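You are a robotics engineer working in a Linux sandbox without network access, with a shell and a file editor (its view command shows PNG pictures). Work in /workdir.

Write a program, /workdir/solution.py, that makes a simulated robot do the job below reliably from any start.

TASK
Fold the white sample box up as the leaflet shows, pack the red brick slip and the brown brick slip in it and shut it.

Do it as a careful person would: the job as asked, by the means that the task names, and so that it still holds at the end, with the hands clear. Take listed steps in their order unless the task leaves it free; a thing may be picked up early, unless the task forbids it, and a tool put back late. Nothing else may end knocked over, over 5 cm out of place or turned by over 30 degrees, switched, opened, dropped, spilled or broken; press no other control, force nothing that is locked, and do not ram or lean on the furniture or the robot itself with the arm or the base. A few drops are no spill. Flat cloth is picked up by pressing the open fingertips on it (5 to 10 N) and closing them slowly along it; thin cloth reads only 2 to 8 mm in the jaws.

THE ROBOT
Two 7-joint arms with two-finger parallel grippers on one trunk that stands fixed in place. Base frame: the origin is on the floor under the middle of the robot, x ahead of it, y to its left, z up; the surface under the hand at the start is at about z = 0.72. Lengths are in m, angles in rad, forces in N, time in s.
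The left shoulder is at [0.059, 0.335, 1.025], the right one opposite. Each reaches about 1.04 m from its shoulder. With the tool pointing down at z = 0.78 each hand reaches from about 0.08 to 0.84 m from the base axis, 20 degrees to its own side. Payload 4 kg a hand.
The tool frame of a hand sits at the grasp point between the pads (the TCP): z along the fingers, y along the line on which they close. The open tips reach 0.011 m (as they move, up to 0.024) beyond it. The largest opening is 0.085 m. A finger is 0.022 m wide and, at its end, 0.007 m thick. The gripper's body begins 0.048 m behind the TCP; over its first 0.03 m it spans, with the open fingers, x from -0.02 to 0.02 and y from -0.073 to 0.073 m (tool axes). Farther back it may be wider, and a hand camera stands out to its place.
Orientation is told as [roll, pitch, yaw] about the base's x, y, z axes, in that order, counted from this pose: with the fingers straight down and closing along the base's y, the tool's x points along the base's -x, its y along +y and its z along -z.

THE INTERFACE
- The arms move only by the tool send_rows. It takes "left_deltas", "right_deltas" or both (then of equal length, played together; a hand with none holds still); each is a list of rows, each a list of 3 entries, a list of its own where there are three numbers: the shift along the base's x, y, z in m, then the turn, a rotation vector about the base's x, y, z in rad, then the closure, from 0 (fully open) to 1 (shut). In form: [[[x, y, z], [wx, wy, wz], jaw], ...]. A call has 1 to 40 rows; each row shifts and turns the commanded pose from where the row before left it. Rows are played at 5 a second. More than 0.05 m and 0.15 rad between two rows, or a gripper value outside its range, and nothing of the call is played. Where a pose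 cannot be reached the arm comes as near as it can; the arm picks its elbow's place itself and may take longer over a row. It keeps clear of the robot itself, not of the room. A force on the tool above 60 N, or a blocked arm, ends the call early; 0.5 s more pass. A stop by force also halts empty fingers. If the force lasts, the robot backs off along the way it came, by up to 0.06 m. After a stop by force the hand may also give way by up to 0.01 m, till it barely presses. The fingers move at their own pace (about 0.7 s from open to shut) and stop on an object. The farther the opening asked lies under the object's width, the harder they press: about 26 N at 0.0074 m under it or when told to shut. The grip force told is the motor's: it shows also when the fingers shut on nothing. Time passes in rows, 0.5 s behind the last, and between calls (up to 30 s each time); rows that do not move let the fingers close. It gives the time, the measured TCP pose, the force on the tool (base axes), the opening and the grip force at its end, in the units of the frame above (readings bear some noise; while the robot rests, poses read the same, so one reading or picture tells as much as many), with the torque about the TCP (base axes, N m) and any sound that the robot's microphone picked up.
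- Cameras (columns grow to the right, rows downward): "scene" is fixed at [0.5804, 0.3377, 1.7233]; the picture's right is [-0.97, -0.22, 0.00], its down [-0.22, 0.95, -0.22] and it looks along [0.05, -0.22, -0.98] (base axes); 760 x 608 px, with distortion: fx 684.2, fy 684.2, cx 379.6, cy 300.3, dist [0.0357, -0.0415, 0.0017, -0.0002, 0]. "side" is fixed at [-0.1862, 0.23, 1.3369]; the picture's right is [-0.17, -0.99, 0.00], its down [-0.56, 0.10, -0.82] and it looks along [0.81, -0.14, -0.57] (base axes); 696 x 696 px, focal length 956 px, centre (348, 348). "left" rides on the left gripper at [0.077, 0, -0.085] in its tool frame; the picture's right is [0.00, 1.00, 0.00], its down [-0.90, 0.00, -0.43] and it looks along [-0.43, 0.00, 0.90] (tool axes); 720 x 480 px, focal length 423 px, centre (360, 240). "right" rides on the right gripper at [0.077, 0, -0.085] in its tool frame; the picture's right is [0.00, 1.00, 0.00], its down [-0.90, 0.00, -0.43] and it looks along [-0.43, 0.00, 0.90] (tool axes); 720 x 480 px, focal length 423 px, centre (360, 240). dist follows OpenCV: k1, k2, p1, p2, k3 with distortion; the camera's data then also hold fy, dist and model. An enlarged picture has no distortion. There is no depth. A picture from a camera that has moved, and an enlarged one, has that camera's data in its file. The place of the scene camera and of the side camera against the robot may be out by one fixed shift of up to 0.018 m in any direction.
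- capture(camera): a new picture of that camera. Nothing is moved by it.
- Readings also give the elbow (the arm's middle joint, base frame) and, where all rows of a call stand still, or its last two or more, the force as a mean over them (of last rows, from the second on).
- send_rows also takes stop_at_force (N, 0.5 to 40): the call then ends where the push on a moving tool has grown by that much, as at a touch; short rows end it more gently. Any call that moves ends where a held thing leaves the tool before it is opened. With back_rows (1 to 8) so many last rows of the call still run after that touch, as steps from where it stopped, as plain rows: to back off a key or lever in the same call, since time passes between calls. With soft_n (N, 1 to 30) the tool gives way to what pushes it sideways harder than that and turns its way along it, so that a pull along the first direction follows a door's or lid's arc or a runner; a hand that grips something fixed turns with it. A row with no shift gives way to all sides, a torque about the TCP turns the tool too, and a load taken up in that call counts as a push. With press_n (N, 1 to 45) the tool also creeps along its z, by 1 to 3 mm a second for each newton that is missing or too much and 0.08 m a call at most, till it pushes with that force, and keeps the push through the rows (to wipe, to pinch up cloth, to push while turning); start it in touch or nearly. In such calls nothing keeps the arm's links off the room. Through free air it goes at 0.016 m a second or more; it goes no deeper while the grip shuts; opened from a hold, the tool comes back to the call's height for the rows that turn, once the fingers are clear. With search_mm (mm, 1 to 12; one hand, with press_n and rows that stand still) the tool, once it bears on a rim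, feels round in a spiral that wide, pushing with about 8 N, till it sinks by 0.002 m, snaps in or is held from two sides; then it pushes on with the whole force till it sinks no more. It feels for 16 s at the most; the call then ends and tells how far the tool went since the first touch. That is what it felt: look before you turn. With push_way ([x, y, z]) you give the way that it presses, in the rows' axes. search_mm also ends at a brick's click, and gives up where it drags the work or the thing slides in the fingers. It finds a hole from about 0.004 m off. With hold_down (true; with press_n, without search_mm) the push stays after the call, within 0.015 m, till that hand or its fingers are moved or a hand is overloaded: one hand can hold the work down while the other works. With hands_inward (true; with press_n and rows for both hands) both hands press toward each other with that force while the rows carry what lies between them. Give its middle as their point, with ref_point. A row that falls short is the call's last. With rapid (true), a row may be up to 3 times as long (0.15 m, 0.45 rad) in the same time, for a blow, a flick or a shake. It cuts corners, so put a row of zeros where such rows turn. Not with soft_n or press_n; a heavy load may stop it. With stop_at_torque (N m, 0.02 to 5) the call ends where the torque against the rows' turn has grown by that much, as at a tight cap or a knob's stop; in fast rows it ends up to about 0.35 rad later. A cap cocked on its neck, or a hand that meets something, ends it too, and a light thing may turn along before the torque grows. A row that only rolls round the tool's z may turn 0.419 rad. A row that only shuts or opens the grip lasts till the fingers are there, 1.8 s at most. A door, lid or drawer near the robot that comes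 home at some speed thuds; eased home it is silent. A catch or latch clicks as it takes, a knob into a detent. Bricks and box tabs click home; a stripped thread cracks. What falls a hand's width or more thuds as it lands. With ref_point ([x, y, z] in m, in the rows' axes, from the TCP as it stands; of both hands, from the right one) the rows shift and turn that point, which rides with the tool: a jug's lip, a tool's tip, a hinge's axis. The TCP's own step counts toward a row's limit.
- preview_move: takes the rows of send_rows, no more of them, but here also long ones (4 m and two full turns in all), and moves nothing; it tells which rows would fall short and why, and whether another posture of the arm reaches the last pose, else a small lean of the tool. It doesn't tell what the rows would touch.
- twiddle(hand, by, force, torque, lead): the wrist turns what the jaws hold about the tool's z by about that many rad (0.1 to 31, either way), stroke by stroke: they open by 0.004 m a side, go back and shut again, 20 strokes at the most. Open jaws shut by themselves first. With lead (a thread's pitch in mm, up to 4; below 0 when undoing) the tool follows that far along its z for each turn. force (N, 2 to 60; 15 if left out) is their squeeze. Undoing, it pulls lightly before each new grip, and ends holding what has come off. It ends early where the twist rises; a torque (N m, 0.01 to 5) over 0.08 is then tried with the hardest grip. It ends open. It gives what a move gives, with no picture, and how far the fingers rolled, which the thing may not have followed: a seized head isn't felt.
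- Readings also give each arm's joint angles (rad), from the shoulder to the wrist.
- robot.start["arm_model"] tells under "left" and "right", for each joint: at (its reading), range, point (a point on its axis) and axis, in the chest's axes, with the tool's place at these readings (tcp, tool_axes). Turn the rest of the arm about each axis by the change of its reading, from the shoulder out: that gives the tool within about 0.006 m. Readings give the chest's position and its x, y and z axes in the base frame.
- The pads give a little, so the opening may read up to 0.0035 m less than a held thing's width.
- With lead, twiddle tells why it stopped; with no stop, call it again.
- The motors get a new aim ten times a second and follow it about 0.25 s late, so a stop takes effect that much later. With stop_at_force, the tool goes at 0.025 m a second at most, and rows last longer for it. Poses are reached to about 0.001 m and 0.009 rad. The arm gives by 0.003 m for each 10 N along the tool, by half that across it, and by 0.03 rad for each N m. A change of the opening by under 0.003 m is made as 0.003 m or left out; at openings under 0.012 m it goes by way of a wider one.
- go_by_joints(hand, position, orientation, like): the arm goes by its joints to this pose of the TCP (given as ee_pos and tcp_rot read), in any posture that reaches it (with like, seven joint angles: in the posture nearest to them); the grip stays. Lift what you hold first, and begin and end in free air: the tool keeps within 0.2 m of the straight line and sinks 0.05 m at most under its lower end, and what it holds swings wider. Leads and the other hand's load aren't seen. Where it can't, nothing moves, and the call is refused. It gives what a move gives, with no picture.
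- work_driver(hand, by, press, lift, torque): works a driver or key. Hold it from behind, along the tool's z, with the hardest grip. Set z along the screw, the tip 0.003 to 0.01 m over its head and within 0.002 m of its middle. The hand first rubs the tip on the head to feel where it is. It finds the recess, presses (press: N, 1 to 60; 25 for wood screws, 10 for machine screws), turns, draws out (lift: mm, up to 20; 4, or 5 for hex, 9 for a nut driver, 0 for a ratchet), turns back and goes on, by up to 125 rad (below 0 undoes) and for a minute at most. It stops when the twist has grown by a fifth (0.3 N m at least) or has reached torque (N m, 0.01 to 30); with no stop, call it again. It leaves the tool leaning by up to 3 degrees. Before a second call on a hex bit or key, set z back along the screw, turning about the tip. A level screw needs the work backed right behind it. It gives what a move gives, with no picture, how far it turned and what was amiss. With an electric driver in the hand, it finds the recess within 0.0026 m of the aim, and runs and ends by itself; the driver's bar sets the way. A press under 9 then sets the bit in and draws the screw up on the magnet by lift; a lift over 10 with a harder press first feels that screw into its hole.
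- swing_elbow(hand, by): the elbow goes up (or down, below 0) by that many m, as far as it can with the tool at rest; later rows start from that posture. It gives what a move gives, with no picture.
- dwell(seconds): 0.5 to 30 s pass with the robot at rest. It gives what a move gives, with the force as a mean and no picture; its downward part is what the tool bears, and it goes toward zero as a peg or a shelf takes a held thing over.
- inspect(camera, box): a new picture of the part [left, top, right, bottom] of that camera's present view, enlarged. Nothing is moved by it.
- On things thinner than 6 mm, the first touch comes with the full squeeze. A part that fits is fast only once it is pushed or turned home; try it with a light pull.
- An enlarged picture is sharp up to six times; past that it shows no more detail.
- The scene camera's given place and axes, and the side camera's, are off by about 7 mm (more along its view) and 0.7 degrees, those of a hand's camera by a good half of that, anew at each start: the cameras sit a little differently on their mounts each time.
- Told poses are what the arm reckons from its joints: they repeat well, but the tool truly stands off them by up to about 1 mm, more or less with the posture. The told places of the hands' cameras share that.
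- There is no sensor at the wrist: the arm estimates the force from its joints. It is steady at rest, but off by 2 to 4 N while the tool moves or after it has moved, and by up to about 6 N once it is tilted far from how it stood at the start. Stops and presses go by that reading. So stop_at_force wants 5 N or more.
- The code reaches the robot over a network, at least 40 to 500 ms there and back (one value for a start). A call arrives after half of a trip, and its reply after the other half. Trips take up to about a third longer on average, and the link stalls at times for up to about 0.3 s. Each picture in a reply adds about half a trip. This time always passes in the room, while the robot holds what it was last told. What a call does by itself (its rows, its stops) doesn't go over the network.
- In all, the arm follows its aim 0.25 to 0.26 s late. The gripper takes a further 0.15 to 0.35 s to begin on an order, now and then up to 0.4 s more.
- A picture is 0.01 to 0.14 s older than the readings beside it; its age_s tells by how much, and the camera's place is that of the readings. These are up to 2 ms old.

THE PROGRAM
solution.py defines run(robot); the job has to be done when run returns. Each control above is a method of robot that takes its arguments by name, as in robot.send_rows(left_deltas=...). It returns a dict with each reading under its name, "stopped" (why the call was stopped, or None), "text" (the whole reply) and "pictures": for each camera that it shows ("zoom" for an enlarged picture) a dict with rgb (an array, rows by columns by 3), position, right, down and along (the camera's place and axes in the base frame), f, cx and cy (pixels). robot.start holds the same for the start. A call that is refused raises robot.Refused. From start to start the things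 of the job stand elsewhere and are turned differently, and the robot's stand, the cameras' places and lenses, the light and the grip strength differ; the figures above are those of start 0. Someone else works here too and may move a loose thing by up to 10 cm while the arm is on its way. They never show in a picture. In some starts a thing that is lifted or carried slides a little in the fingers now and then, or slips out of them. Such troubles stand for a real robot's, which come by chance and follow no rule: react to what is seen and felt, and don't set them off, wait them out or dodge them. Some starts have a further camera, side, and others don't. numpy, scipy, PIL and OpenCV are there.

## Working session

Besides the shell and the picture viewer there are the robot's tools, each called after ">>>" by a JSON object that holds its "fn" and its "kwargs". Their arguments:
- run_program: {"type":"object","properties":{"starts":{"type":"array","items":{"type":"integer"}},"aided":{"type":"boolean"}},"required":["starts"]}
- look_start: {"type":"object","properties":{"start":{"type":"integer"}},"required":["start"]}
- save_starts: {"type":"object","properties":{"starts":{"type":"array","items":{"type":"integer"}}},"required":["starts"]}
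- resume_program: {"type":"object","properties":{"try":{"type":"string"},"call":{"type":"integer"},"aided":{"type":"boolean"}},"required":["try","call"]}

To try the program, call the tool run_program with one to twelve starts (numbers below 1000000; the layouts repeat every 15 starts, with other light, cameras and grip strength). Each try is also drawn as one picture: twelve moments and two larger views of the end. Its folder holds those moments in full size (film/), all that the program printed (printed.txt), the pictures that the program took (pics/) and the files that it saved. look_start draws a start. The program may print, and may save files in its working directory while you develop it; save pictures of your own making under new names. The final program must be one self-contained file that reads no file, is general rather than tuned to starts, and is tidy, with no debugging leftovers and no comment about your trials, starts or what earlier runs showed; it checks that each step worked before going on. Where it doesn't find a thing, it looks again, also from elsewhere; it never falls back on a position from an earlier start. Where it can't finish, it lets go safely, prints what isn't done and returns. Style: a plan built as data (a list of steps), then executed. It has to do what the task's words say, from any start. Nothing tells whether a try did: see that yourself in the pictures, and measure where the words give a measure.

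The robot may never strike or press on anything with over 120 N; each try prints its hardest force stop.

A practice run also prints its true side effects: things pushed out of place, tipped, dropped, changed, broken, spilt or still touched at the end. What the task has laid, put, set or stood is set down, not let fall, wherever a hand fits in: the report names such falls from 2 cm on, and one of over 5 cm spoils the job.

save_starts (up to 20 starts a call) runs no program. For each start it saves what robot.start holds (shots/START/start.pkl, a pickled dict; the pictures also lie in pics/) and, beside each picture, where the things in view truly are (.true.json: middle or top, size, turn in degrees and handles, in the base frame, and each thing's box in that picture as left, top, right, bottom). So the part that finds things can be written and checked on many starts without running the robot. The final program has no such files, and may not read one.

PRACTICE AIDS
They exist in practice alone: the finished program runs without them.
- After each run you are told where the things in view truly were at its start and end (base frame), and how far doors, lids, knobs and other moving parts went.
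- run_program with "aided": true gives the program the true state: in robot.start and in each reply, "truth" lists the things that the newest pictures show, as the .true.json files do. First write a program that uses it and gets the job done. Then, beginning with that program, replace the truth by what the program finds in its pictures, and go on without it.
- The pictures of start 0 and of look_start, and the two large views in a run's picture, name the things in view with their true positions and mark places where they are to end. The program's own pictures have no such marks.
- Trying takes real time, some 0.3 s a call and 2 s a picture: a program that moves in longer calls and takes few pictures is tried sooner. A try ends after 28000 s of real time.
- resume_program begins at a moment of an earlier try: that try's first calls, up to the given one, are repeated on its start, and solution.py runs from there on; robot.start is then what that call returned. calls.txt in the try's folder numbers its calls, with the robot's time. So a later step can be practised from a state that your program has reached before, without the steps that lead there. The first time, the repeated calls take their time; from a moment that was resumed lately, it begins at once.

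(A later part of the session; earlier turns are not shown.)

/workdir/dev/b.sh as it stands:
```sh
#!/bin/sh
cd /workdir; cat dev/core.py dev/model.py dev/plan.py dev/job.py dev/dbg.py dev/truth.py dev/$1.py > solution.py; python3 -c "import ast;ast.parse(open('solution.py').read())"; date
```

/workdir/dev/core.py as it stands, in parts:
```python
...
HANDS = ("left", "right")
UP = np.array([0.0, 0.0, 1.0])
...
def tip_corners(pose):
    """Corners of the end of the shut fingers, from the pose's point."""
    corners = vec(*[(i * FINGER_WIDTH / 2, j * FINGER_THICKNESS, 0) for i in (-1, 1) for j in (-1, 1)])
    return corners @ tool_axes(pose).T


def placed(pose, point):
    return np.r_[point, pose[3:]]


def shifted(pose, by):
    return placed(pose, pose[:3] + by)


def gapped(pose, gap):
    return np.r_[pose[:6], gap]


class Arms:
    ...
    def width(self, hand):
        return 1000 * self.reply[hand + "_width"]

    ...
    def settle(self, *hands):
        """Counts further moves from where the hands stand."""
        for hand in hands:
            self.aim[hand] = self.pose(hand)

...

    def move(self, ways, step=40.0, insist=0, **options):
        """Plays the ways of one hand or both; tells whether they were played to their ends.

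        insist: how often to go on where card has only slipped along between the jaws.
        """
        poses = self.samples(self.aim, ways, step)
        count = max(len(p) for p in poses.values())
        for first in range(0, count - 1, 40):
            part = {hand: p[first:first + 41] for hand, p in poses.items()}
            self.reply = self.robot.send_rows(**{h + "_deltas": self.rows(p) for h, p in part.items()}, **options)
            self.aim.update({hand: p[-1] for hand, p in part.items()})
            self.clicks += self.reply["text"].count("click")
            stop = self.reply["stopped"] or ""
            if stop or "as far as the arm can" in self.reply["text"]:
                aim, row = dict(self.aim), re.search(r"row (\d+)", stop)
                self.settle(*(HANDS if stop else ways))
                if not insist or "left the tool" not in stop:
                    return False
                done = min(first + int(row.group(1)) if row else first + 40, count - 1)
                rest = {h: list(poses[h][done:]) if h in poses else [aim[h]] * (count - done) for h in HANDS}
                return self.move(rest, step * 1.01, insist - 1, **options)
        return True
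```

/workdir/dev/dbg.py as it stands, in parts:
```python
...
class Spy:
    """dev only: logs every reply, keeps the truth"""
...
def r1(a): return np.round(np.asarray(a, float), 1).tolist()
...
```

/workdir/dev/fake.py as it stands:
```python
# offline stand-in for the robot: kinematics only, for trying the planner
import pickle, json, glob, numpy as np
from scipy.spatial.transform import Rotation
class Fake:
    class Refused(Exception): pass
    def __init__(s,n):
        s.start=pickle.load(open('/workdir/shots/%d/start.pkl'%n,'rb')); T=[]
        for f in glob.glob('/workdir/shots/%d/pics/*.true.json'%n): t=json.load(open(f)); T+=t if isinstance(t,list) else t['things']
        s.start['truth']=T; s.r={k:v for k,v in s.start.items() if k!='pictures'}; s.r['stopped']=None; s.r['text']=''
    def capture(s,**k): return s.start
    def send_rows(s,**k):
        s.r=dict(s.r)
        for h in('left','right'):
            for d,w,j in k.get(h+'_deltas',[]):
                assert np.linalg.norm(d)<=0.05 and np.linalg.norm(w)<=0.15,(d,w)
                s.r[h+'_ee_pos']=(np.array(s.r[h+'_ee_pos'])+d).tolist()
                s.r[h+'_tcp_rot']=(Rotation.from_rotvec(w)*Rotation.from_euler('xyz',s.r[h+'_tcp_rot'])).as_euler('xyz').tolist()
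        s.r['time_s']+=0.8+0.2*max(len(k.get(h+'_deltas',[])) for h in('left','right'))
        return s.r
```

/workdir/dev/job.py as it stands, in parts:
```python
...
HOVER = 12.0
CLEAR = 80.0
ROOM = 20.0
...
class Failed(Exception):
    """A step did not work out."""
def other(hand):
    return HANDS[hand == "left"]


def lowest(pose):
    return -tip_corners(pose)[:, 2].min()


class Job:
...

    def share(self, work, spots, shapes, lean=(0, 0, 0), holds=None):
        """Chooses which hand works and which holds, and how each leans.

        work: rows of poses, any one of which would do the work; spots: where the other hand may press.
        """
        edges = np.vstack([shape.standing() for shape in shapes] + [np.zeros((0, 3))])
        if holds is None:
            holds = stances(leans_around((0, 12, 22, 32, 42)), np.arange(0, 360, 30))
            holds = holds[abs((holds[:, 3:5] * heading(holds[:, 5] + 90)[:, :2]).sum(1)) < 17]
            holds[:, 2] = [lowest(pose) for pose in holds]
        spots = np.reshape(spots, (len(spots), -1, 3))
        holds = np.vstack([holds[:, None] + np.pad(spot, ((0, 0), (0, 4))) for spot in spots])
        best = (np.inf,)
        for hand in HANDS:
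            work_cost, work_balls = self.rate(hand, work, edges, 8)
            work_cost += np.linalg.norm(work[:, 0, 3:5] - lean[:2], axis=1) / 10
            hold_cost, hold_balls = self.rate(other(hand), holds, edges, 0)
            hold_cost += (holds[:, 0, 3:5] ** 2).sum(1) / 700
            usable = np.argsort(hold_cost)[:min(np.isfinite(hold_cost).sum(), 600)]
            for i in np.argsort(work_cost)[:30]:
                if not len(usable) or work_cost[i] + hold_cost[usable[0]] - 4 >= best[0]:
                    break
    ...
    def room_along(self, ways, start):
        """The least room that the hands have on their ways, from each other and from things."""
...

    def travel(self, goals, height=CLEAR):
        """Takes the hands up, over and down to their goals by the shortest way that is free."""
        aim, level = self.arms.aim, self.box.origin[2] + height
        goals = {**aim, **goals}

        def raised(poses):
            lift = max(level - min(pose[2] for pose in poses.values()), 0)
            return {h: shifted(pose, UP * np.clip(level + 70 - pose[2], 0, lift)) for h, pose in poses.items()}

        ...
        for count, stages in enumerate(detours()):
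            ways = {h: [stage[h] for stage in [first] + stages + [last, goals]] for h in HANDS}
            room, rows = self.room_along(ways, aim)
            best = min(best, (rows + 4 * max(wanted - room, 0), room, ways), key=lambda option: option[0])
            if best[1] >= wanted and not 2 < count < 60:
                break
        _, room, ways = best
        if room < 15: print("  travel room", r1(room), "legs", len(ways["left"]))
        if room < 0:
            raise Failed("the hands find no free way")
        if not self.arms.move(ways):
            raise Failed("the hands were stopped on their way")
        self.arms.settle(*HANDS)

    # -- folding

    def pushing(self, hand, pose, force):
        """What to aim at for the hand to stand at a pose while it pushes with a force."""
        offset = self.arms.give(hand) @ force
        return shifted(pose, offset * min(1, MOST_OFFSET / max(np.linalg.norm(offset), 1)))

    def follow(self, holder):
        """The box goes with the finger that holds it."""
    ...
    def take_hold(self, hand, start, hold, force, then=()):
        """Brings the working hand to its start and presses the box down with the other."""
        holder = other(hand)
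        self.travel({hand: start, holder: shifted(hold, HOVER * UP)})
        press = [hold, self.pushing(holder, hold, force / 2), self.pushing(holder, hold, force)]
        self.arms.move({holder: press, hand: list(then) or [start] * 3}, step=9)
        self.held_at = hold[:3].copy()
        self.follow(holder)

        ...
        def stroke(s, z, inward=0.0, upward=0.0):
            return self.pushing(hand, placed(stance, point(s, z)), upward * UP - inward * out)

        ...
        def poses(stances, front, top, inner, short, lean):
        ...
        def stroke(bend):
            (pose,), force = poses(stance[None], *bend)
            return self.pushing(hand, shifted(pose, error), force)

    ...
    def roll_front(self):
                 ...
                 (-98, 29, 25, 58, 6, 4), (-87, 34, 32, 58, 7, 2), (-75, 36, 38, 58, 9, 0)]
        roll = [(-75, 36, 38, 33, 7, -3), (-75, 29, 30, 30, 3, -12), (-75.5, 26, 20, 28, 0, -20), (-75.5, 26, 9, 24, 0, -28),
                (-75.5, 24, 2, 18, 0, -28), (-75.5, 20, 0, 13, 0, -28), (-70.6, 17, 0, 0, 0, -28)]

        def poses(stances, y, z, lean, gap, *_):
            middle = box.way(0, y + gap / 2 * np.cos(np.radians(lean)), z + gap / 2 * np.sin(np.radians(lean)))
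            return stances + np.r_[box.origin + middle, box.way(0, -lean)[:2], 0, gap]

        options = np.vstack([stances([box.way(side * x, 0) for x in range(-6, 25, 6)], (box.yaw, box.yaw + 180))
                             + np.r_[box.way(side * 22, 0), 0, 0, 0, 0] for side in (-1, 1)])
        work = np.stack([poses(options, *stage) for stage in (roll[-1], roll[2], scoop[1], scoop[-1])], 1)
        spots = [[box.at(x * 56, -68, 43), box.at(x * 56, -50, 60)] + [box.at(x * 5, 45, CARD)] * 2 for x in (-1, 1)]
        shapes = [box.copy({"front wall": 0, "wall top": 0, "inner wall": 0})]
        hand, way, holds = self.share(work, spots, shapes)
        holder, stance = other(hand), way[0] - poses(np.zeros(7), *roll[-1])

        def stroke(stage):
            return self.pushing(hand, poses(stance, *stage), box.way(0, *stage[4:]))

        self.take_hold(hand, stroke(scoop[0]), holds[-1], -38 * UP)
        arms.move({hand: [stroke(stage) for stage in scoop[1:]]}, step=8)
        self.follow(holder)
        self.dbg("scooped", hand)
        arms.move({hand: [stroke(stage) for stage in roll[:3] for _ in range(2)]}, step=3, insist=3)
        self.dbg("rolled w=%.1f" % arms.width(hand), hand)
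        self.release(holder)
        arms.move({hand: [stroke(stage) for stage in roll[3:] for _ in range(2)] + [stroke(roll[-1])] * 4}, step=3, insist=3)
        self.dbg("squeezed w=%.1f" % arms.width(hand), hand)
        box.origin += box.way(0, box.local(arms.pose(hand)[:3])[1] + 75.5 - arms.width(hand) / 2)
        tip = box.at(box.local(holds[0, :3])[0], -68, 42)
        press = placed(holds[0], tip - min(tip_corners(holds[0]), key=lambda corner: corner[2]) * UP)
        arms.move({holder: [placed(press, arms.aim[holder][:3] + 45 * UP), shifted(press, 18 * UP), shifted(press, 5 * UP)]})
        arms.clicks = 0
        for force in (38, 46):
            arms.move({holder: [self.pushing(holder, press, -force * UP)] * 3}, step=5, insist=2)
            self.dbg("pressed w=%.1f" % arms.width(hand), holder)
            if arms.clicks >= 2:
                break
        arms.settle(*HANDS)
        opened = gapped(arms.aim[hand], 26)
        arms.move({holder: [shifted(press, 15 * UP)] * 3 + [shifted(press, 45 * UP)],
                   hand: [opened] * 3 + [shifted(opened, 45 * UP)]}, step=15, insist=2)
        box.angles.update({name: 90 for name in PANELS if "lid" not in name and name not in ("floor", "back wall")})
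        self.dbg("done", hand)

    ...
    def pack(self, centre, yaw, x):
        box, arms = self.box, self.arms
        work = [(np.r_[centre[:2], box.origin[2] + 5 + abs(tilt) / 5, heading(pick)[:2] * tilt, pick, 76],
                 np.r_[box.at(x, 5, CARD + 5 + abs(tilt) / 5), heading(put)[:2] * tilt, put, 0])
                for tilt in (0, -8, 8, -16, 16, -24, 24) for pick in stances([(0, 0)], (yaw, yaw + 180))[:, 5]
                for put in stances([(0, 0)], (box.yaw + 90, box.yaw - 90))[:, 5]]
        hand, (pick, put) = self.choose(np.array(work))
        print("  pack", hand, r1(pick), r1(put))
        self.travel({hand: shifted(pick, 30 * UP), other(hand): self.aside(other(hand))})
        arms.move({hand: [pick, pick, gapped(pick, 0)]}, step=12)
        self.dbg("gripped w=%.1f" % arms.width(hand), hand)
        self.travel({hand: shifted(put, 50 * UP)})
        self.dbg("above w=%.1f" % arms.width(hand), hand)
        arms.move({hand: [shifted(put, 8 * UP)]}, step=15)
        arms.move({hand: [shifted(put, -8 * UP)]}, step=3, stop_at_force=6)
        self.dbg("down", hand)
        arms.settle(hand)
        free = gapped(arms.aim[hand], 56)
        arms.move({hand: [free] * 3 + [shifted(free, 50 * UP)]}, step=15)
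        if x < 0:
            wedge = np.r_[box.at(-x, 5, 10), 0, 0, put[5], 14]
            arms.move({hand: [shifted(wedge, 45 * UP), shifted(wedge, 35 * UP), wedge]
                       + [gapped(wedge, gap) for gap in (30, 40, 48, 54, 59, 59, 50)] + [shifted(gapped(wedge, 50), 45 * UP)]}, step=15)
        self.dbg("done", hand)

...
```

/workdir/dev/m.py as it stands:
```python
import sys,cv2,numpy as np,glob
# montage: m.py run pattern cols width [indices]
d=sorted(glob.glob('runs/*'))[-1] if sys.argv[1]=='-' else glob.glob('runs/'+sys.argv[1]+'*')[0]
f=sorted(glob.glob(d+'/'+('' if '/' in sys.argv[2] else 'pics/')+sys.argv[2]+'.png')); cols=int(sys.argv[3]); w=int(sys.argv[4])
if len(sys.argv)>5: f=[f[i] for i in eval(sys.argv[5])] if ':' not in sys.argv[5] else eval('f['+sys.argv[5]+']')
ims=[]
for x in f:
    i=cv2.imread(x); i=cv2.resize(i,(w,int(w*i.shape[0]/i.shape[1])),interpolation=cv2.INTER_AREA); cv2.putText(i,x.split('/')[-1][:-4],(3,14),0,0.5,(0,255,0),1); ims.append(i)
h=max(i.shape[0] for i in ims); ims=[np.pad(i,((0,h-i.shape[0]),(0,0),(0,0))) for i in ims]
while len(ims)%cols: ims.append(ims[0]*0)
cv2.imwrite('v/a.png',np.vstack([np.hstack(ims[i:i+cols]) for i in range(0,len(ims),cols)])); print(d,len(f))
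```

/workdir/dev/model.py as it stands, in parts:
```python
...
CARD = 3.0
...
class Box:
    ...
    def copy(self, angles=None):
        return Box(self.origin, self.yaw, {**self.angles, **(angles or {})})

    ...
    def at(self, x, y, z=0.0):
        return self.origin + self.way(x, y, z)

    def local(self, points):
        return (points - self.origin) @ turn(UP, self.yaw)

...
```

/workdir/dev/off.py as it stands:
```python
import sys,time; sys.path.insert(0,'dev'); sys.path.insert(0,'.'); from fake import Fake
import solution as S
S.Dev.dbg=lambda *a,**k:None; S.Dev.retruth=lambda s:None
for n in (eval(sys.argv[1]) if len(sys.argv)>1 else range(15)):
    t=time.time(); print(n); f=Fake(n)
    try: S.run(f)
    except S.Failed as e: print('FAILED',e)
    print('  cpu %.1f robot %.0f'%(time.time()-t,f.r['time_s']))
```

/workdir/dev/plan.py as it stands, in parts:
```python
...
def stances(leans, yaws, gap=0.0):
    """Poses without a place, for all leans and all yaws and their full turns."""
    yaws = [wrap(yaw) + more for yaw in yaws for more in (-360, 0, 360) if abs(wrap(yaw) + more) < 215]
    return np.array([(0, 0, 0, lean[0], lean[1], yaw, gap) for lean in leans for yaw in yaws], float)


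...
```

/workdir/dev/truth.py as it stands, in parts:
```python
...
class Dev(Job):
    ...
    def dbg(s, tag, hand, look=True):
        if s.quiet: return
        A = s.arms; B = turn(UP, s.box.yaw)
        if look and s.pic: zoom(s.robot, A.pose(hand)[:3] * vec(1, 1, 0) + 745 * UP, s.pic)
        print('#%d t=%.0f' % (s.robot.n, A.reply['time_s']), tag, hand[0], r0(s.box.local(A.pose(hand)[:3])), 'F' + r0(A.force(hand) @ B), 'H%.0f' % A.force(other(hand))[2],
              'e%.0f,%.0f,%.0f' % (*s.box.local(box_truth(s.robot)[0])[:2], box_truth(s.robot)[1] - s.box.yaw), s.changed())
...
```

```bash
cd /workdir; head -22 runs/042_start0/printed.txt | cut -c1-200; python3 dev/m.py - '*zoom' 4 420 '1:9'
```

```text
  share right [22.0, -70.6, 17.0] [10.1, -6.5, -33.0, 0.0] hold [-56.0, -68.0, 48.8] [0.0, 32.0, 90.0, 0.0] room 34.7
#5 t=156 scooped r [22,-49,56] F[2,-8,0] H36 e0,-0,0 fw=93 iw=75 lbe=88 lfe=101 ls=75 rbe=85 rfe=106 rs=79 wt=6
#7 t=161 rolled w=29.9 r [21,-61,35] F[0,-6,25] H36 e0,-0,0 fw=91 iw=99 lfe=92 ls=77 rfe=92 rs=78 wt=12
  [8 send_rows] stopped in row 2 (right hand): the held thing left the tool; the commanded pose is now the measured one
  STOPPED stopped in row 2 (right hand): the held thing left the tool; the commanded pose is now the measured one
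#10 t=168 squeezed w=19.1 r [21,-64,24] F[0,7,38] H0 e-0,2,0 fw=89 iw=114 lfe=89 ls=84 rfe=89 rs=84 wt=38
#13 t=173 pressed w=9.2 l [-62,-64,26] F[-1,4,2] H17 e-2,-8,0 fw=91 iw=120 lfe=90 ls=87 rbe=84 rfe=90 rs=87 wt=59
#15 t=174 pressed w=9.2 l [-62,-64,25] F[3,3,7] H18 e-2,-8,1 
#17 t=177 done r [18,-82,39] F[1,0,1] H-0 e-3,-21,1 bw=1 fw=88 iw=110 lfe=89 lid=1 rfe=89 wt=43
  pack left [321.0, 10.0, 725.0, 0.0, 0.0, 56.0, 76.0] [548.2, 109.1, 728.0, 0.0, 0.0, 58.0, 0.0]
#22 t=183 gripped w=49.9 l [-170,-200,6] F[0,-1,3] H-0 e115,-428,-1 bw=-1 fw=91 iw=120 lfe=90 lid=0 rfe=90 wt=59
#24 t=187 above w=49.9 l [-30,4,59] F[-1,0,-1] H0 e115,-428,-1 
  [26 send_rows] stopped in row 6 (left hand): the force on the tool changed by as much as was asked; the commanded pose now lies on the row's line, as far along as the tool got
  STOPPED stopped in row 6 (left hand): the force on the tool changed by as much as was asked; the commanded pose now lies on the row's line, as far along as the tool got
#27 t=190 down l [-30,5,6] F[0,0,0] H0 e115,-428,-1 
#30 t=197 done l [30,4,55] F[-1,-1,0] H-0 e115,-428,-1 
  pack right [490.0, -160.0, 725.0, 0.0, -0.0, -55.0, 76.0] [469.9, -347.1, 728.0, -0.0, -0.0, -123.0, 0.0]
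#33 t=202 gripped w=46.4 r [-52,178,19] F[-1,-2,26] H0 e-62,234,-17 bw=9 fw=79 iw=75 lbe=87 lfe=87 lid=2 ls=81 rfe=88 rs=84 wt=33
#35 t=205 above w=50.8 r [24,5,59] F[-10,-2,6] H0 e58,70,-69 bw=11 fw=75 iw=52 lfe=86 lid=4 ls=80 rfe=87 rlw=16 rs=83 wt=22
#38 t=209 down r [36,7,1] F[-3,1,5] H0 e83,86,-56 bw=-17 fw=88 iw=14 lfe=89 lid=-14 rfe=89 rlw=3 rs=80
#40 t=211 done r [37,5,49] F[0,-1,-0] H0 e80,95,-56 bw=-2 fw=50 iw=39 lfe=83 lid=0 rfe=78 rs=79 wt=28
Traceback (most recent call last):
runs/042_start0 8
```

View /workdir/v/a.png

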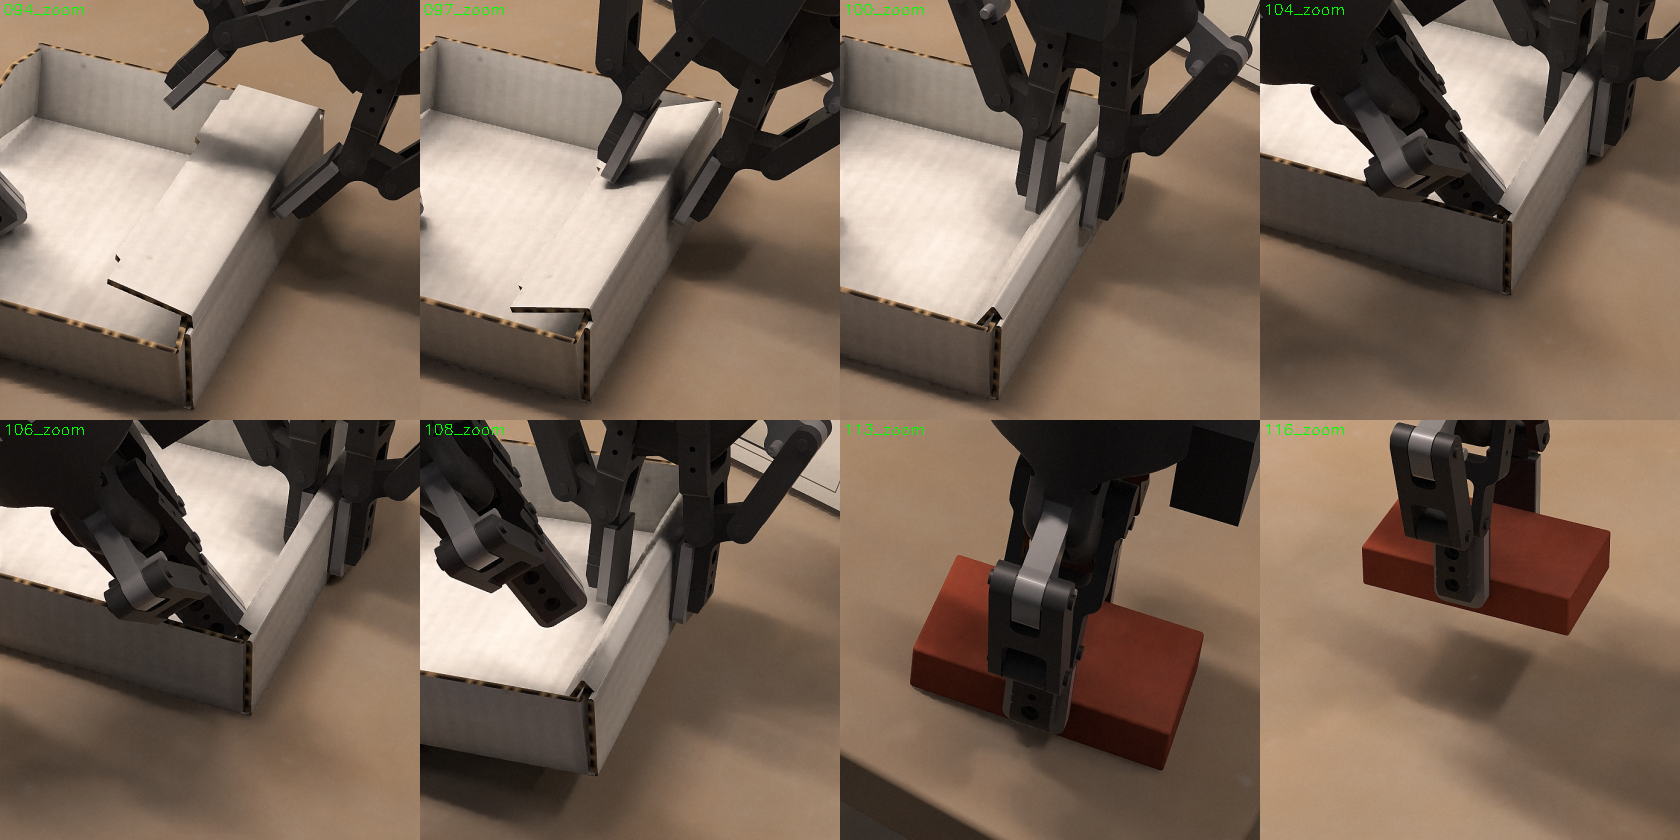

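```bash
cd /workdir; python3 - <<'EOF'
s=open('dev/core.py').read()
s=s.replace("def move(self, ways, step=40.0, insist=0,","def move(self, ways, step=40.0, insist=3,")
open('dev/core.py','w').write(s)
s=open('dev/job.py').read()
s=s.replace(", insist=3)",")").replace(", insist=2)",")")
s=s.replace('''        hand, way, holds = self.share(work, spots, shapes)
''','''        holds = stances([box.way(x, y) for x in range(-35, 36, 7) for y in (0, 6)], box.yaw + np.arange(0, 360, 30))
        holds[:, 2] = [lowest(pose) for pose in holds]
        hand, way, holds = self.share(work, spots, shapes, holds=holds)
''')
s=s.replace('''        tip = box.at(box.local(holds[0, :3])[0], -68, 42)
        press = placed(holds[0], tip - min(tip_corners(holds[0]), key=lambda corner: corner[2]) * UP)
''','''        press = shifted(holds[0], box.way(0, -69 - box.local(holds[0, :3])[1]))
''')
s=s.replace('''        opened = gapped(arms.aim[hand], 26)
        arms.move({holder: [shifted(press, 15 * UP)] * 3 + [shifted(press, 45 * UP)],
                   hand: [opened] * 3 + [shifted(opened, 45 * UP)]}, step=15)''','''        opened = gapped(arms.aim[hand], 26 if arms.clicks else 70)
        arms.move({holder: [shifted(press, 15 * UP)] + [shifted(press, 45 * UP)] * 4,
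                   hand: [arms.aim[hand]] + [opened] * 3 + [shifted(opened, 45 * UP)]}, step=15)
        if not arms.clicks:
            raise Failed("the tabs did not click home")''')
s=s.replace('''        if room < 0:
            raise''','''        if room < min(0, self.room_along({h: [aim[h]] for h in HANDS}, aim)[0] - 2):
            raise''')
open('dev/job.py','w').write(s)
EOF
dev/b.sh e7; python3 dev/off.py "range(15)" | grep -E "share|^[0-9]" | cut -c1-150
```

```text
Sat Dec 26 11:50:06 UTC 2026
0
  share right [22.0, -70.6, 17.0] [20.1, -13.1, -33.0, 0.0] hold [-56.0, -68.0, 44.4] [-5.9, 3.8, -153.0, 0.0] room 22.4
1
2
  share right [22.0, -70.6, 17.0] [0.0, 0.0, -73.0, 0.0] hold [-56.0, -68.0, 50.5] [-10.2, 33.5, 77.0, 0.0] room 27.6
3
  share left [-22.0, -70.6, 17.0] [-6.0, 10.4, -60.0, 0.0] hold [56.0, -68.0, 50.5] [17.5, -30.3, -30.0, 0.0] room 19.4
4
  share left [-22.0, -70.6, 17.0] [-10.8, 14.4, -53.0, 0.0] hold [56.0, -68.0, 49.1] [16.9, -22.4, -23.0, 0.0] room 21.8
5
  share right [22.0, -70.6, 17.0] [-2.7, 5.3, -63.0, 0.0] hold [-56.0, -68.0, 50.4] [-10.5, 33.9, 87.0, 0.0] room 13.1
6
  share right [22.0, -70.6, 17.0] [17.8, -16.1, -42.0, 0.0] hold [-56.0, -68.0, 46.4] [-6.4, 13.8, 78.0, 0.0] room 37.1
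7
  share right [22.0, -70.6, 17.0] [11.4, -3.7, -18.0, 0.0] hold [-56.0, -68.0, 46.2] [-13.3, 4.3, -168.0, 0.0] room 13.0
8
  share right [22.0, -70.6, 17.0] [-2.2, 5.6, -68.0, 0.0] hold [-56.0, -68.0, 50.5] [-13.1, 32.5, 82.0, 0.0] room 14.8
9
  share right [22.0, -70.6, 17.0] [16.4, -17.6, -47.0, 0.0] hold [-56.0, -68.0, 46.4] [-5.2, 14.3, 73.0, 0.0] room 37.1
10
  share left [-22.0, -70.6, 17.0] [-2.3, 5.5, 113.0, 0.0] hold [56.0, -68.0, 49.1] [10.9, -25.8, -37.0, 0.0] room 26.8
11
  share right [22.0, -70.6, 17.0] [0.0, 0.0, -72.0, 0.0] hold [-56.0, -68.0, 50.5] [-10.8, 33.3, 78.0, 0.0] room 27.6
12
  share right [22.0, -70.6, 17.0] [8.9, -8.0, -42.0, 0.0] hold [-56.0, -68.0, 49.0] [-16.8, 23.2, 108.0, 0.0] room 39.9
13
14
  share right [22.0, -70.6, 17.0] [14.8, -18.9, -52.0, 0.0] hold [-56.0, -68.0, 46.1] [-3.9, 14.7, 98.0, 0.0] room 35.7
```

```bash
cd /workdir; python3 - <<'EOF'
s=open('dev/job.py').read()
s=s.replace("lean=(0, 0, 0), holds=None):","lean=(0, 0, 0), holds=None, hands=HANDS):")
s=s.replace("        best = (np.inf,)\n        for hand in HANDS:","        best = (np.inf,)\n        for hand in hands:")
a=s.index("        options = np.vstack([stances([box.way(side * x, 0)"); b=s.index("        holder, stance = other(hand), way[0] - poses(np.zeros(7)")
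s=s[:a]+'''        options = np.vstack([stances([box.way(side * x, 0) for x in range(-6, 25, 6)], (box.yaw, box.yaw + 180))
                             + np.r_[box.way(side * 30, 0), 0, 0, 0, 0] for side in (-1, 1)])
        work = np.stack([poses(options, *stage) for stage in (roll[-1], roll[3], scoop[1], scoop[-1])], 1)
        spots = [[box.at(x * 60, -69, 43), box.at(x * 60, -69, 65)] + [box.at(x * 130, -30, 130)] * 2 for x in (-1, 1)]
        holds = stances([box.way(x, y) for x in range(-35, 36, 7) for y in (0, 6)], box.yaw + np.arange(0, 360, 30))
        holds[:, 2] = [lowest(pose) for pose in holds]
        hand, way, (press, *_) = self.share(work, spots, [], holds=holds)
        spots = [box.at(x, y, CARD) for x in (-15, 0, 15) for y in (25, 45)]
        _, _, (hold,) = self.share(way[None], spots, [box.copy({"front wall": 90})], hands=[hand])
'''+s[b:]
s=s.replace("holds[-1], -38 * UP)\n        arms.move({hand: [stroke(stage) for stage in scoop[1:]]}","hold, -38 * UP)\n        arms.move({hand: [stroke(stage) for stage in scoop[1:]]}")
a=s.index("        box.origin += box.way(0, box.local(arms.pose(hand)"); b=s.index("        arms.clicks = 0")
s=s[:a]+'''        drift = box.way(0, box.local(arms.pose(hand)[:3])[1] + 75.2 - arms.width(hand) / 2)
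        box.origin, press = box.origin + drift, shifted(press, drift)
        self.travel({holder: shifted(press, 8 * UP)}, 70)
'''+s[b:]
a=s.index("    def travel(self, goals"); b=s.index("    # -- folding")
s=s[:a]+'''    def travel(self, goals, height=CLEAR, **options):
        """Takes one hand or both up, over and down to their goals by the shortest way that is free."""
        level = self.box.origin[2] + height
        now = {hand: self.arms.pose(hand) for hand in HANDS}
        random = np.random.default_rng(0)

        def raised(poses):
            lift = max(level - min(poses[hand][2] for hand in goals), 0)
            return {**now, **{h: shifted(poses[h], UP * np.clip(level + 70 - poses[h][2], 0, lift)) for h in goals}}

        first, last, end = raised(now), raised(goals), {**now, **goals}

        def via(hand, share, swerve):
            pose = first[hand] + (last[hand] - first[hand]) * share
            pose[3:5] *= random.choice([0.0, 1.0])
            return shifted(pose, swerve)

        def detours():
            yield []
            for hand in goals:
                yield [{**first, hand: last[hand]}]
            for count in range(400):
                size, stops = min(60 + 2 * count, 260), 1 + count % 3
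                swerves = {h: size * random.random() * random.uniform((-1, 0, 0), (0.3, 1, 0.7)) * (1, side, 1)
                           for h, side in zip(HANDS, (1, -1))}
                shares = {h: np.sort(np.clip(random.uniform(-0.5, 1.5, stops), 0, 1)) for h in goals}
                yield [{**now, **{h: via(h, shares[h][i], swerves[h]) for h in goals}} for i in range(stops)]

        def room_at(poses):
            return self.room_along({hand: [poses[hand]] for hand in HANDS}, poses)[0]

        best = (np.inf, -1.0, None)
        wanted = min([ROOM] + [room_at(poses) - 2 for poses in (now, first, last, end)])
        for count, stages in enumerate(detours()):
            ways = {h: [stage[h] for stage in [first] + stages + [last, end]] for h in HANDS}
            room, rows = self.room_along(ways, now)
            best = min(best, (rows + 4 * max(wanted - room, 0), room, ways), key=lambda option: option[0])
            if best[1] >= wanted and not 2 < count < 60:
                break
        _, room, ways = best
        if room < 10: print("  travel room", r1(room), "legs", len(ways["left"]))
        if room < min(0, room_at(now) - 2):
            raise Failed("the hands find no free way")
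        if not self.arms.move({hand: ways[hand] for hand in goals}, **options):
            raise Failed("the hands were stopped on their way")

'''+s[b:]
s=s.replace("        self.travel({hand: start, holder: shifted(hold, HOVER * UP)})\n","        self.travel({hand: start, holder: shifted(hold, HOVER * UP)})\n        self.arms.settle(*HANDS)\n")
s=s.replace("self.travel({hand: shifted(put, 50 * UP)})","self.travel({hand: shifted(put, 50 * UP)}, insist=0)")
open('dev/job.py','w').write(s)
s=open('dev/fake.py').read()
s=s.replace("s.r['text']=''","s.r['text']='click, click'")
open('dev/fake.py','w').write(s)
s=open('dev/off.py').read()
s=s.replace("S.Dev.retruth=lambda s:None","S.Dev.retruth=lambda s:None; S.Dev.pushing=lambda s,h,p,f:p; S.Spy.__getattr__=lambda s,n:getattr(s.r,n)")
open('dev/off.py','w').write(s)
EOF
dev/b.sh e7; python3 dev/off.py "range(15)" | grep -vE "cpu|pack" | cut -c1-150
```

```text
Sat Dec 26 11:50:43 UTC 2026
0
  share right [30.0, -70.6, 17.0] [15.1, -9.8, -33.0, 0.0] hold [-60.0, -69.0, 46.4] [-8.5, 12.7, -93.0, 0.0] room 34.6
FAILED the hands find no room
1
  share left [-30.0, -70.6, 17.0] [-1.5, 5.8, -76.0, 0.0] hold [60.0, -69.0, 50.4] [14.3, -32.5, -46.0, 0.0] room 17.3
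FAILED the hands find no room
2
  share right [30.0, -70.6, 17.0] [0.0, 0.0, -73.0, 0.0] hold [-60.0, -69.0, 50.5] [-10.2, 33.5, 77.0, 0.0] room 38.6
FAILED the hands find no room
3
  share left [-30.0, -70.6, 17.0] [-6.0, 10.4, -60.0, 0.0] hold [60.0, -69.0, 49.1] [14.0, -24.2, -30.0, 0.0] room 20.0
FAILED the hands find no room
4
FAILED the hands find no room
5
  share right [30.0, -70.6, 17.0] [-2.7, 5.3, -63.0, 0.0] hold [-60.0, -69.0, 50.4] [-10.5, 33.9, 87.0, 0.0] room 24.2
FAILED the hands find no room
6
  share right [30.0, -70.6, 17.0] [13.4, -12.0, -42.0, 0.0] hold [-60.0, -69.0, 46.4] [-6.4, 13.8, -102.0, 0.0] room 34.6
FAILED the hands find no room
7
  share right [30.0, -70.6, 17.0] [11.4, -3.7, -18.0, 0.0] hold [-60.0, -69.0, 46.2] [-11.5, 10.0, -168.0, 0.0] room 28.7
FAILED the hands find no room
8
  share right [30.0, -70.6, 17.0] [-2.2, 5.6, -68.0, 0.0] hold [-60.0, -69.0, 50.5] [-13.1, 32.5, 82.0, 0.0] room 25.3
FAILED the hands find no room
9
  share right [30.0, -70.6, 17.0] [16.4, -17.6, -47.0, 0.0] hold [-60.0, -69.0, 45.0] [-0.4, 9.2, -107.0, 0.0] room 37.3
FAILED the hands find no room
10
  share left [-30.0, -70.6, 17.0] [-2.3, 5.5, 113.0, 0.0] hold [60.0, -69.0, 49.2] [16.5, -23.4, 83.0, 0.0] room 23.3
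FAILED the hands find no room
11
  share right [30.0, -70.6, 17.0] [0.0, 0.0, -72.0, 0.0] hold [-60.0, -69.0, 50.5] [-10.8, 33.3, 78.0, 0.0] room 38.6
FAILED the hands find no room
12
  share right [30.0, -70.6, 17.0] [13.4, -12.0, -42.0, 0.0] hold [-60.0, -69.0, 46.4] [-6.4, 13.8, -102.0, 0.0] room 34.6
FAILED the hands find no room
13
  share right [30.0, -70.6, 17.0] [-0.7, -6.0, 83.0, 0.0] hold [-60.0, -69.0, 50.4] [10.2, 34.0, 53.0, 0.0] room 17.3
FAILED the hands find no room
14
  share right [30.0, -70.6, 17.0] [14.8, -18.9, -52.0, 0.0] hold [-60.0, -69.0, 46.4] [-3.9, 14.7, 128.0, 0.0] room 41.3
FAILED the hands find no room
```

```bash
cd /workdir; sed -i 's/self.share(way\[None\], spots, \[box.copy({"front wall": 90})\], hands=\[hand\])/self.share(way[None], spots, [box.copy({"front wall": 0, "wall top": 0, "inner wall": 0})], hands=[hand])/' dev/job.py; dev/b.sh e7; python3 dev/off.py "range(15)" | grep -vE "cpu|pack|share" | cut -c1-150 | tr '\n' ' '; python3 dev/off.py "[0]"
```

```text
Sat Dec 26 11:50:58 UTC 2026
0 1   travel room 2.6 legs 4   travel room 8.8 legs 3 2 3   travel room 9.0 legs 5 4 FAILED the hands find no room 5   travel room -14.0 legs 3 FAILED the hands find no free way 6 7 8 FAILED no hand can get there 9 10   travel room 1.7 legs 4   travel room 3.0 legs 4   travel room 1.2 legs 3 FAILED no hand can get there 11 FAILED no hand can get there 12 13   travel room 2.0 legs 6   travel room 8.8 legs 3 14 FAILED no hand can get there 0
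  share right [30.0, -70.6, 17.0] [15.1, -9.8, -33.0, 0.0] hold [-60.0, -69.0, 46.4] [-8.5, 12.7, -93.0, 0.0] room 34.6
  share right [30.0, -70.6, 17.0] [15.1, -9.8, -33.0, 0.0] hold [-0.0, 45.0, 7.1] [19.1, 11.0, -150.0, 0.0] room 41.3
  pack left [321.0, 10.0, 725.0, -0.0, -0.0, -124.0, 76.0] [544.9, 89.7, 728.0, -0.0, -0.0, -123.0, 0.0]
  pack right [490.0, -160.0, 725.0, 0.0, -0.0, -55.0, 76.0] [595.2, 57.0, 728.0, 0.0, 0.0, 57.0, 0.0]
  cpu 0.5 robot 72
```

>>> {"fn": "resume_program", "kwargs": {"try": "036_start0", "call": 66, "aided": true}}

```text
start 0: the program crashed; ended at 176 s after 17 calls; force stops 0; side effects: none; picture: runs/043_start0/film.png
truly, at the start (base frame, m): white sample box middle [0.588, 0.101, 0.721], turned -33.0 degrees; red brick slip middle [0.321, 0.01, 0.73], turned -124.0 degrees; white sample box inside top [0.589, 0.103, 0.723], turned -33.0 degrees; brown brick slip middle [0.49, -0.16, 0.73], turned 125.0 degrees; white sample box inner wall middle [0.512, -0.016, 0.721], turned to 0.0 degrees (shut 90.0, open 0.0); white sample box wall top middle [0.525, 0.003, 0.721], turned to 0.0 degrees (shut 90.0, open 0.0); white sample box right front ear middle [0.621, -0.033, 0.721], turned to 0.0 degrees (shut 90.0, open 0.0); white sample box front wall middle [0.537, 0.022, 0.721], turned to -0.0 degrees (shut 90.0, open 0.0); white sample box left front ear middle [0.452, 0.076, 0.721], turned to 0.0 degrees (shut 90.0, open 0.0); white sample box right side middle [0.673, 0.046, 0.721], turned to 0.0 degrees (shut 90.0, open 0.0); white sample box left back ear middle [0.554, 0.234, 0.721], turned to 0.0 degrees (shut 90.0, open 0.0); white sample box left side middle [0.503, 0.156, 0.721], turned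 to 0.0 degrees (shut 90.0, open 0.0); white sample box left lid wing middle [0.612, 0.306, 0.721], turned to 0.0 degrees (shut 90.0, open 0.0); white sample box back wall middle [0.639, 0.18, 0.721], turned to -0.0 degrees (shut 90.0, open 0.0); leaflet middle [0.879, -0.05, 0.853], turned -144.0 degrees; white sample box lid middle [0.687, 0.254, 0.721], turned to 0.0 degrees (shut 90.0, open 0.0)
truly, at the end (base frame, m): white sample box middle [0.579, 0.097, 0.721], turned -33.0 degrees; red brick slip middle [0.321, 0.01, 0.73], turned -124.0 degrees; white sample box inside top [0.58, 0.098, 0.723], turned -33.0 degrees; brown brick slip middle [0.49, -0.16, 0.73], turned 125.0 degrees; white sample box inner wall middle [0.535, 0.029, 0.765], turned to 75.6 degrees (shut 90.0, open 0.0); white sample box right front ear middle [0.589, 0.003, 0.743], turned to 83.2 degrees (shut 90.0, open 0.0); white sample box wall top middle [0.525, 0.014, 0.756], turned to 33.8 degrees (shut 90.0, open 0.0); white sample box front wall middle [0.532, 0.024, 0.737], turned to 51.4 degrees (shut 90.0, open 0.0); white sample box left front ear middle [0.489, 0.068, 0.744], turned to 83.1 degrees (shut 90.0, open 0.0); white sample box left side middle [0.509, 0.143, 0.741], turned to 82.1 degrees (shut 90.0, open 0.0); white sample box right side middle [0.649, 0.051, 0.741], turned to 85.4 degrees (shut 90.0, open 0.0); white sample box left back ear middle [0.567, 0.19, 0.744], turned to 87.7 degrees (shut 90.0, open 0.0); white sample box right back ear middle [0.67, 0.124, 0.743], turned to 84.5 degrees (shut 90.0, open 0.0); white sample box back wall middle [0.631, 0.175, 0.721], turned to -0.0 degrees (shut 90.0, open 0.0); white sample box lid middle [0.679, 0.249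, 0.721], turned to 0.0 degrees (shut 90.0, open 0.0); white sample box left lid wing middle [0.604, 0.301, 0.722], turned to 0.0 degrees (shut 90.0, open 0.0)
truly, parts that move: white sample box inner wall turns from 90 (shut) to 0 (open) degrees: 0 at the start, 0 to 119.5 on the way, 75.6 at the end; white sample box wall top turns from 90 (shut) to 0 (open) degrees: 0 at the start, 0 to 64.3 on the way, 33.8 at the end; white sample box right front ear turns from 90 (shut) to 0 (open) degrees: 0 at the start, 0 to 99.2 on the way, 83.2 at the end; white sample box front wall turns from 90 (shut) to 0 (open) degrees: -0 at the start, -0 to 91.4 on the way, 51.4 at the end; white sample box left front ear turns from 90 (shut) to 0 (open) degrees: 0 at the start, 0 to 93.5 on the way, 83.1 at the end; white sample box right side turns from 90 (shut) to 0 (open) degrees: 0 at the start, 0 to 87.5 on the way, 85.4 at the end; white sample box left back ear turns from 90 (shut) to 0 (open) degrees: 0 at the start, 0 to 87.9 on the way, 87.7 at the end; white sample box left side turns from 90 (shut) to 0 (open) degrees: 0 at the start, 0 to 87.5 on the way, 82.1 at the end
  share right [30.0, -70.6, 17.0] [15.1, -9.8, -33.0, 0.0] hold [-60.0, -69.0, 46.4] [-8.5, 12.7, -93.0, 0.0] room 34.6
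  share right [30.0, -70.6, 17.0] [15.1, -9.8, -33.0, 0.0] hold [-15.0, 45.0, 4.5] [6.0, 10.4, -30.0, 0.0] room 40.7
#5 t=154 scooped r [30,-50,57] F[3,-7,-0] H32 e1,0,0 fw=91 iw=75 lbe=88 lfe=94 ls=75 rbe=85 rfe=99 rs=83 wt=6
#7 t=159 rolled w=29.9 r [29,-62,36] F[-2,-5,25] H31 e1,0,0 iw=99 lfe=92 ls=77 rfe=96 rs=82 wt=12
#10 t=165 squeezed w=18.0 r [30,-66,24] F[2,1,38] H0 e1,0,0 fw=89 iw=115 lfe=89 ls=85 rfe=89 rs=85 wt=42
  [11 send_rows] stopped in row 3 (right hand): the held thing left the tool; the commanded pose is now the measured one
  STOPPED stopped in row 3 (right hand): the held thing left the tool; the commanded pose is now the measured one
#14 t=172 pressed w=9.7 l [-62,-71,44] F[-2,-1,35] H18 e1,-3,0 fw=91 iw=119 lfe=90 ls=87 rbe=84 rfe=90 rs=88 wt=61
#16 t=174 pressed w=9.2 l [-63,-71,44] F[0,0,40] H18 e1,-3,0 fw=90 iw=116 ls=88 wt=64
Traceback (most recent call last):
  File "solution.py", line 835, in run
    J.roll_front()
    ~~~~~~~~~~~~^^
  File "solution.py", line 713, in roll_front
    raise Failed("the tabs did not click home")
<run_path>.Failed: the tabs did not click home
```

```bash
cd /workdir; python3 - <<'EOF'
s=open('dev/job.py').read()
a=s.index("        for force in (38, 46):"); b=s.index("            self.dbg(\"pressed")
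s=s[:a]+'''        grip = poses(stance, *roll[-1])
        for force in (28, 36, 44):
            grip[2] = max(arms.pose(hand)[2] - 3, box.origin[2] + 6)
            push = self.pushing(holder, press, box.way(0, force / 4, -force))
            arms.move({holder: [press, push, push], hand: [arms.aim[hand]] + [self.pushing(hand, grip, -30 * UP)] * 2}, step=5)
'''+s[b:]
s=s.replace("drift)\n        self.travel({holder: shifted(press, 8 * UP)}, 70)","drift)\n        self.travel({holder: shifted(press, 8 * UP)}, 70)")
s=s.replace("arms.move({holder: [press, push, push],","arms.move({holder: [press if force < 30 else push, push, push],")
open('dev/job.py','w').write(s)
EOF
dev/b.sh e7; python3 dev/off.py "[0]" | tail -1
```

```text
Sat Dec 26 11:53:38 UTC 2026
  cpu 0.5 robot 74
```

>>> {"fn": "resume_program", "kwargs": {"try": "036_start0", "call": 66, "aided": true}}

```text
start 0: the program ran to its end; ended at 222 s after 48 calls; force stops 0; side effects: none; picture: runs/044_start0/film.png
truly, at the start (base frame, m): white sample box middle [0.588, 0.101, 0.721], turned -33.0 degrees; red brick slip middle [0.321, 0.01, 0.73], turned -124.0 degrees; white sample box inside top [0.589, 0.103, 0.723], turned -33.0 degrees; brown brick slip middle [0.49, -0.16, 0.73], turned 125.0 degrees; white sample box inner wall middle [0.512, -0.016, 0.721], turned to 0.0 degrees (shut 90.0, open 0.0); white sample box wall top middle [0.525, 0.003, 0.721], turned to 0.0 degrees (shut 90.0, open 0.0); white sample box right front ear middle [0.621, -0.033, 0.721], turned to 0.0 degrees (shut 90.0, open 0.0); white sample box front wall middle [0.537, 0.022, 0.721], turned to -0.0 degrees (shut 90.0, open 0.0); white sample box left front ear middle [0.452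, 0.076, 0.721], turned to 0.0 degrees (shut 90.0, open 0.0); white sample box right side middle [0.673, 0.046, 0.721], turned to 0.0 degrees (shut 90.0, open 0.0); white sample box left back ear middle [0.554, 0.234, 0.721], turned to 0.0 degrees (shut 90.0, open 0.0); white sample box left side middle [0.503, 0.156, 0.721], turned to 0.0 degrees (shut 90.0, open 0.0); white sample box left lid wing middle [0.612, 0.306, 0.721], turned to 0.0 degrees (shut 90.0, open 0.0); white sample box back wall middle [0.639, 0.18, 0.721], turned to -0.0 degrees (shut 90.0, open 0.0); leaflet middle [0.879, -0.05, 0.853], turned -144.0 degrees; white sample box lid middle [0.687, 0.254, 0.721], turned to 0.0 degrees (shut 90.0, open 0.0)
truly, at the end (base frame, m): white sample box middle [0.513, -0.026, 0.721], turned -34.0 degrees; red brick slip middle [0.482, -0.002, 0.733], turned -124.0 degrees; white sample box inside top [0.514, -0.025, 0.723], turned -34.0 degrees; brown brick slip middle [0.541, -0.038, 0.733], turned 57.0 degrees; white sample box wall top middle [0.474, -0.085, 0.761], turned to 76.5 degrees (shut 90.0, open 0.0); white sample box inner wall middle [0.476, -0.082, 0.743], turned to 102.2 degrees (shut 90.0, open 0.0); white sample box front wall middle [0.472, -0.088, 0.741], turned to 89.4 degrees (shut 90.0, open 0.0); white sample box left front ear middle [0.426, -0.053, 0.742], turned to 89.5 degrees (shut 90.0, open 0.0); white sample box right front ear middle [0.522, -0.117, 0.742], turned to 89.5 degrees (shut 90.0, open 0.0); white sample box left side middle [0.445, 0.02, 0.741], turned to 88.3 degrees (shut 90.0, open 0.0); white sample box right side middle [0.581, -0.072, 0.741], turned to 88.5 degrees (shut 90.0, open 0.0); white sample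 box left back ear middle [0.503, 0.067, 0.741], turned to 87.6 degrees (shut 90.0, open 0.0); white sample box right back ear middle [0.603, 0.001, 0.741], turned to 84.5 degrees (shut 90.0, open 0.0); white sample box back wall middle [0.565, 0.052, 0.721], turned to 0.0 degrees (shut 90.0, open 0.0); white sample box lid middle [0.615, 0.126, 0.722], turned to -0.0 degrees (shut 90.0, open 0.0); white sample box left lid wing middle [0.54, 0.179, 0.722], turned to 0.0 degrees (shut 90.0, open 0.0)
truly, parts that move: white sample box inner wall turns from 90 (shut) to 0 (open) degrees: 0 at the start, 0 to 120.8 on the way, 102.2 at the end; white sample box wall top turns from 90 (shut) to 0 (open) degrees: 0 at the start, 0 to 81.1 on the way, 76.5 at the end; white sample box right front ear turns from 90 (shut) to 0 (open) degrees: 0 at the start, 0 to 99.2 on the way, 89.5 at the end; white sample box front wall turns from 90 (shut) to 0 (open) degrees: -0 at the start, -0 to 91.4 on the way, 89.4 at the end; white sample box left front ear turns from 90 (shut) to 0 (open) degrees: 0 at the start, 0 to 93.4 on the way, 89.5 at the end; white sample box right side turns from 90 (shut) to 0 (open) degrees: 0 at the start, 0 to 88.5 on the way, 88.5 at the end; white sample box left back ear turns from 90 (shut) to 0 (open) degrees: 0 at the start, 0 to 87.9 on the way, 87.6 at the end; white sample box left side turns from 90 (shut) to 0 (open) degrees: 0 at the start, 0 to 88.5 on the way, 88.3 at the end
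  share right [30.0, -70.6, 17.0] [15.1, -9.8, -33.0, 0.0] hold [-60.0, -69.0, 46.4] [-8.5, 12.7, -93.0, 0.0] room 34.6
  share right [30.0, -70.6, 17.0] [15.1, -9.8, -33.0, 0.0] hold [-15.0, 45.0, 4.5] [6.0, 10.4, -30.0, 0.0] room 40.7
#5 t=154 scooped r [30,-50,57] F[3,-7,-0] H32 e1,0,0 fw=91 iw=75 lbe=88 lfe=93 ls=75 rbe=85 rfe=99 rs=83 wt=6
#7 t=159 rolled w=29.9 r [29,-62,36] F[-2,-5,25] H31 e1,0,0 iw=98 lfe=92 ls=77 rfe=96 rs=82 wt=12
#10 t=165 squeezed w=18.7 r [30,-66,22] F[3,4,33] H0 e1,0,0 fw=89 iw=116 lfe=89 ls=84 rfe=89 rs=85 wt=41
#13 t=171 pressed w=9.2 l [-60,-68,43] F[2,-4,21] H36 e0,-4,0 fw=91 iw=118 lfe=90 ls=87 rbe=84 rfe=90 rs=87 wt=61
#15 t=172 pressed w=9.9 l [-60,-67,42] F[3,-5,24] H35 e0,-4,0 fw=90 iw=106 ls=88 rs=88 wt=74
  [16 send_rows] heard: click, click
#17 t=174 pressed w=9.9 l [-60,-67,41] F[4,-5,31] H35 e0,-4,0 iw=99 wt=81
#19 t=177 done r [27,-80,29] F[1,-1,0] H-1 e-1,-6,0 fw=89 iw=100 wt=79
  pack left [321.0, 10.0, 725.0, -0.0, -0.0, -124.0, 76.0] [556.6, 119.5, 728.0, -0.0, -0.0, -123.0, 0.0]
  [23 send_rows] stopped in row 5 (left hand): the held thing left the tool; the commanded pose is now the measured one
  STOPPED stopped in row 5 (left hand): the held thing left the tool; the commanded pose is now the measured one
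#25 t=185 gripped w=49.9 l [-167,-215,4] F[-1,1,-3] H0 e0,0,0 
#27 t=187 above w=49.9 l [-29,5,57] F[-1,1,-3] H0 e0,0,0 
#30 t=190 down l [-29,4,1] F[-2,-1,2] H0 e0,0,0 
#33 t=198 done l [29,5,53] F[0,-1,-1] H0 e-4,-1,-1 
  pack left [490.0, -160.0, 725.0, 0.0, -0.0, -55.0, 76.0] [602.7, 88.4, 728.0, -0.0, -0.0, -124.0, 0.0]
#36 t=203 gripped w=49.9 l [76,-263,3] F[-1,0,-1] H1 e0,0,0 
#38 t=206 above w=49.9 l [29,5,55] F[-1,0,-1] H0 e0,0,0 
  [40 send_rows] stopped in row 5 (left hand): the force on the tool changed by as much as was asked; the commanded pose now lies on the row's line, as far along as the tool got
  STOPPED stopped in row 5 (left hand): the force on the tool changed by as much as was asked; the commanded pose now lies on the row's line, as far along as the tool got
#41 t=209 down l [30,5,6] F[0,0,1] H0 e0,0,0 
#43 t=211 done l [30,6,56] F[-1,0,-2] H0 e0,0,0 
#46 t=217 gripped w=9.7 r [1,-71,26] F[2,0,-0] H-0 e0,0,0 fw=90 iw=102
#48 t=222 drawn r [0,-70,61] F[1,-1,-1] H-0 e-0,0,0 fw=89 wt=76
```

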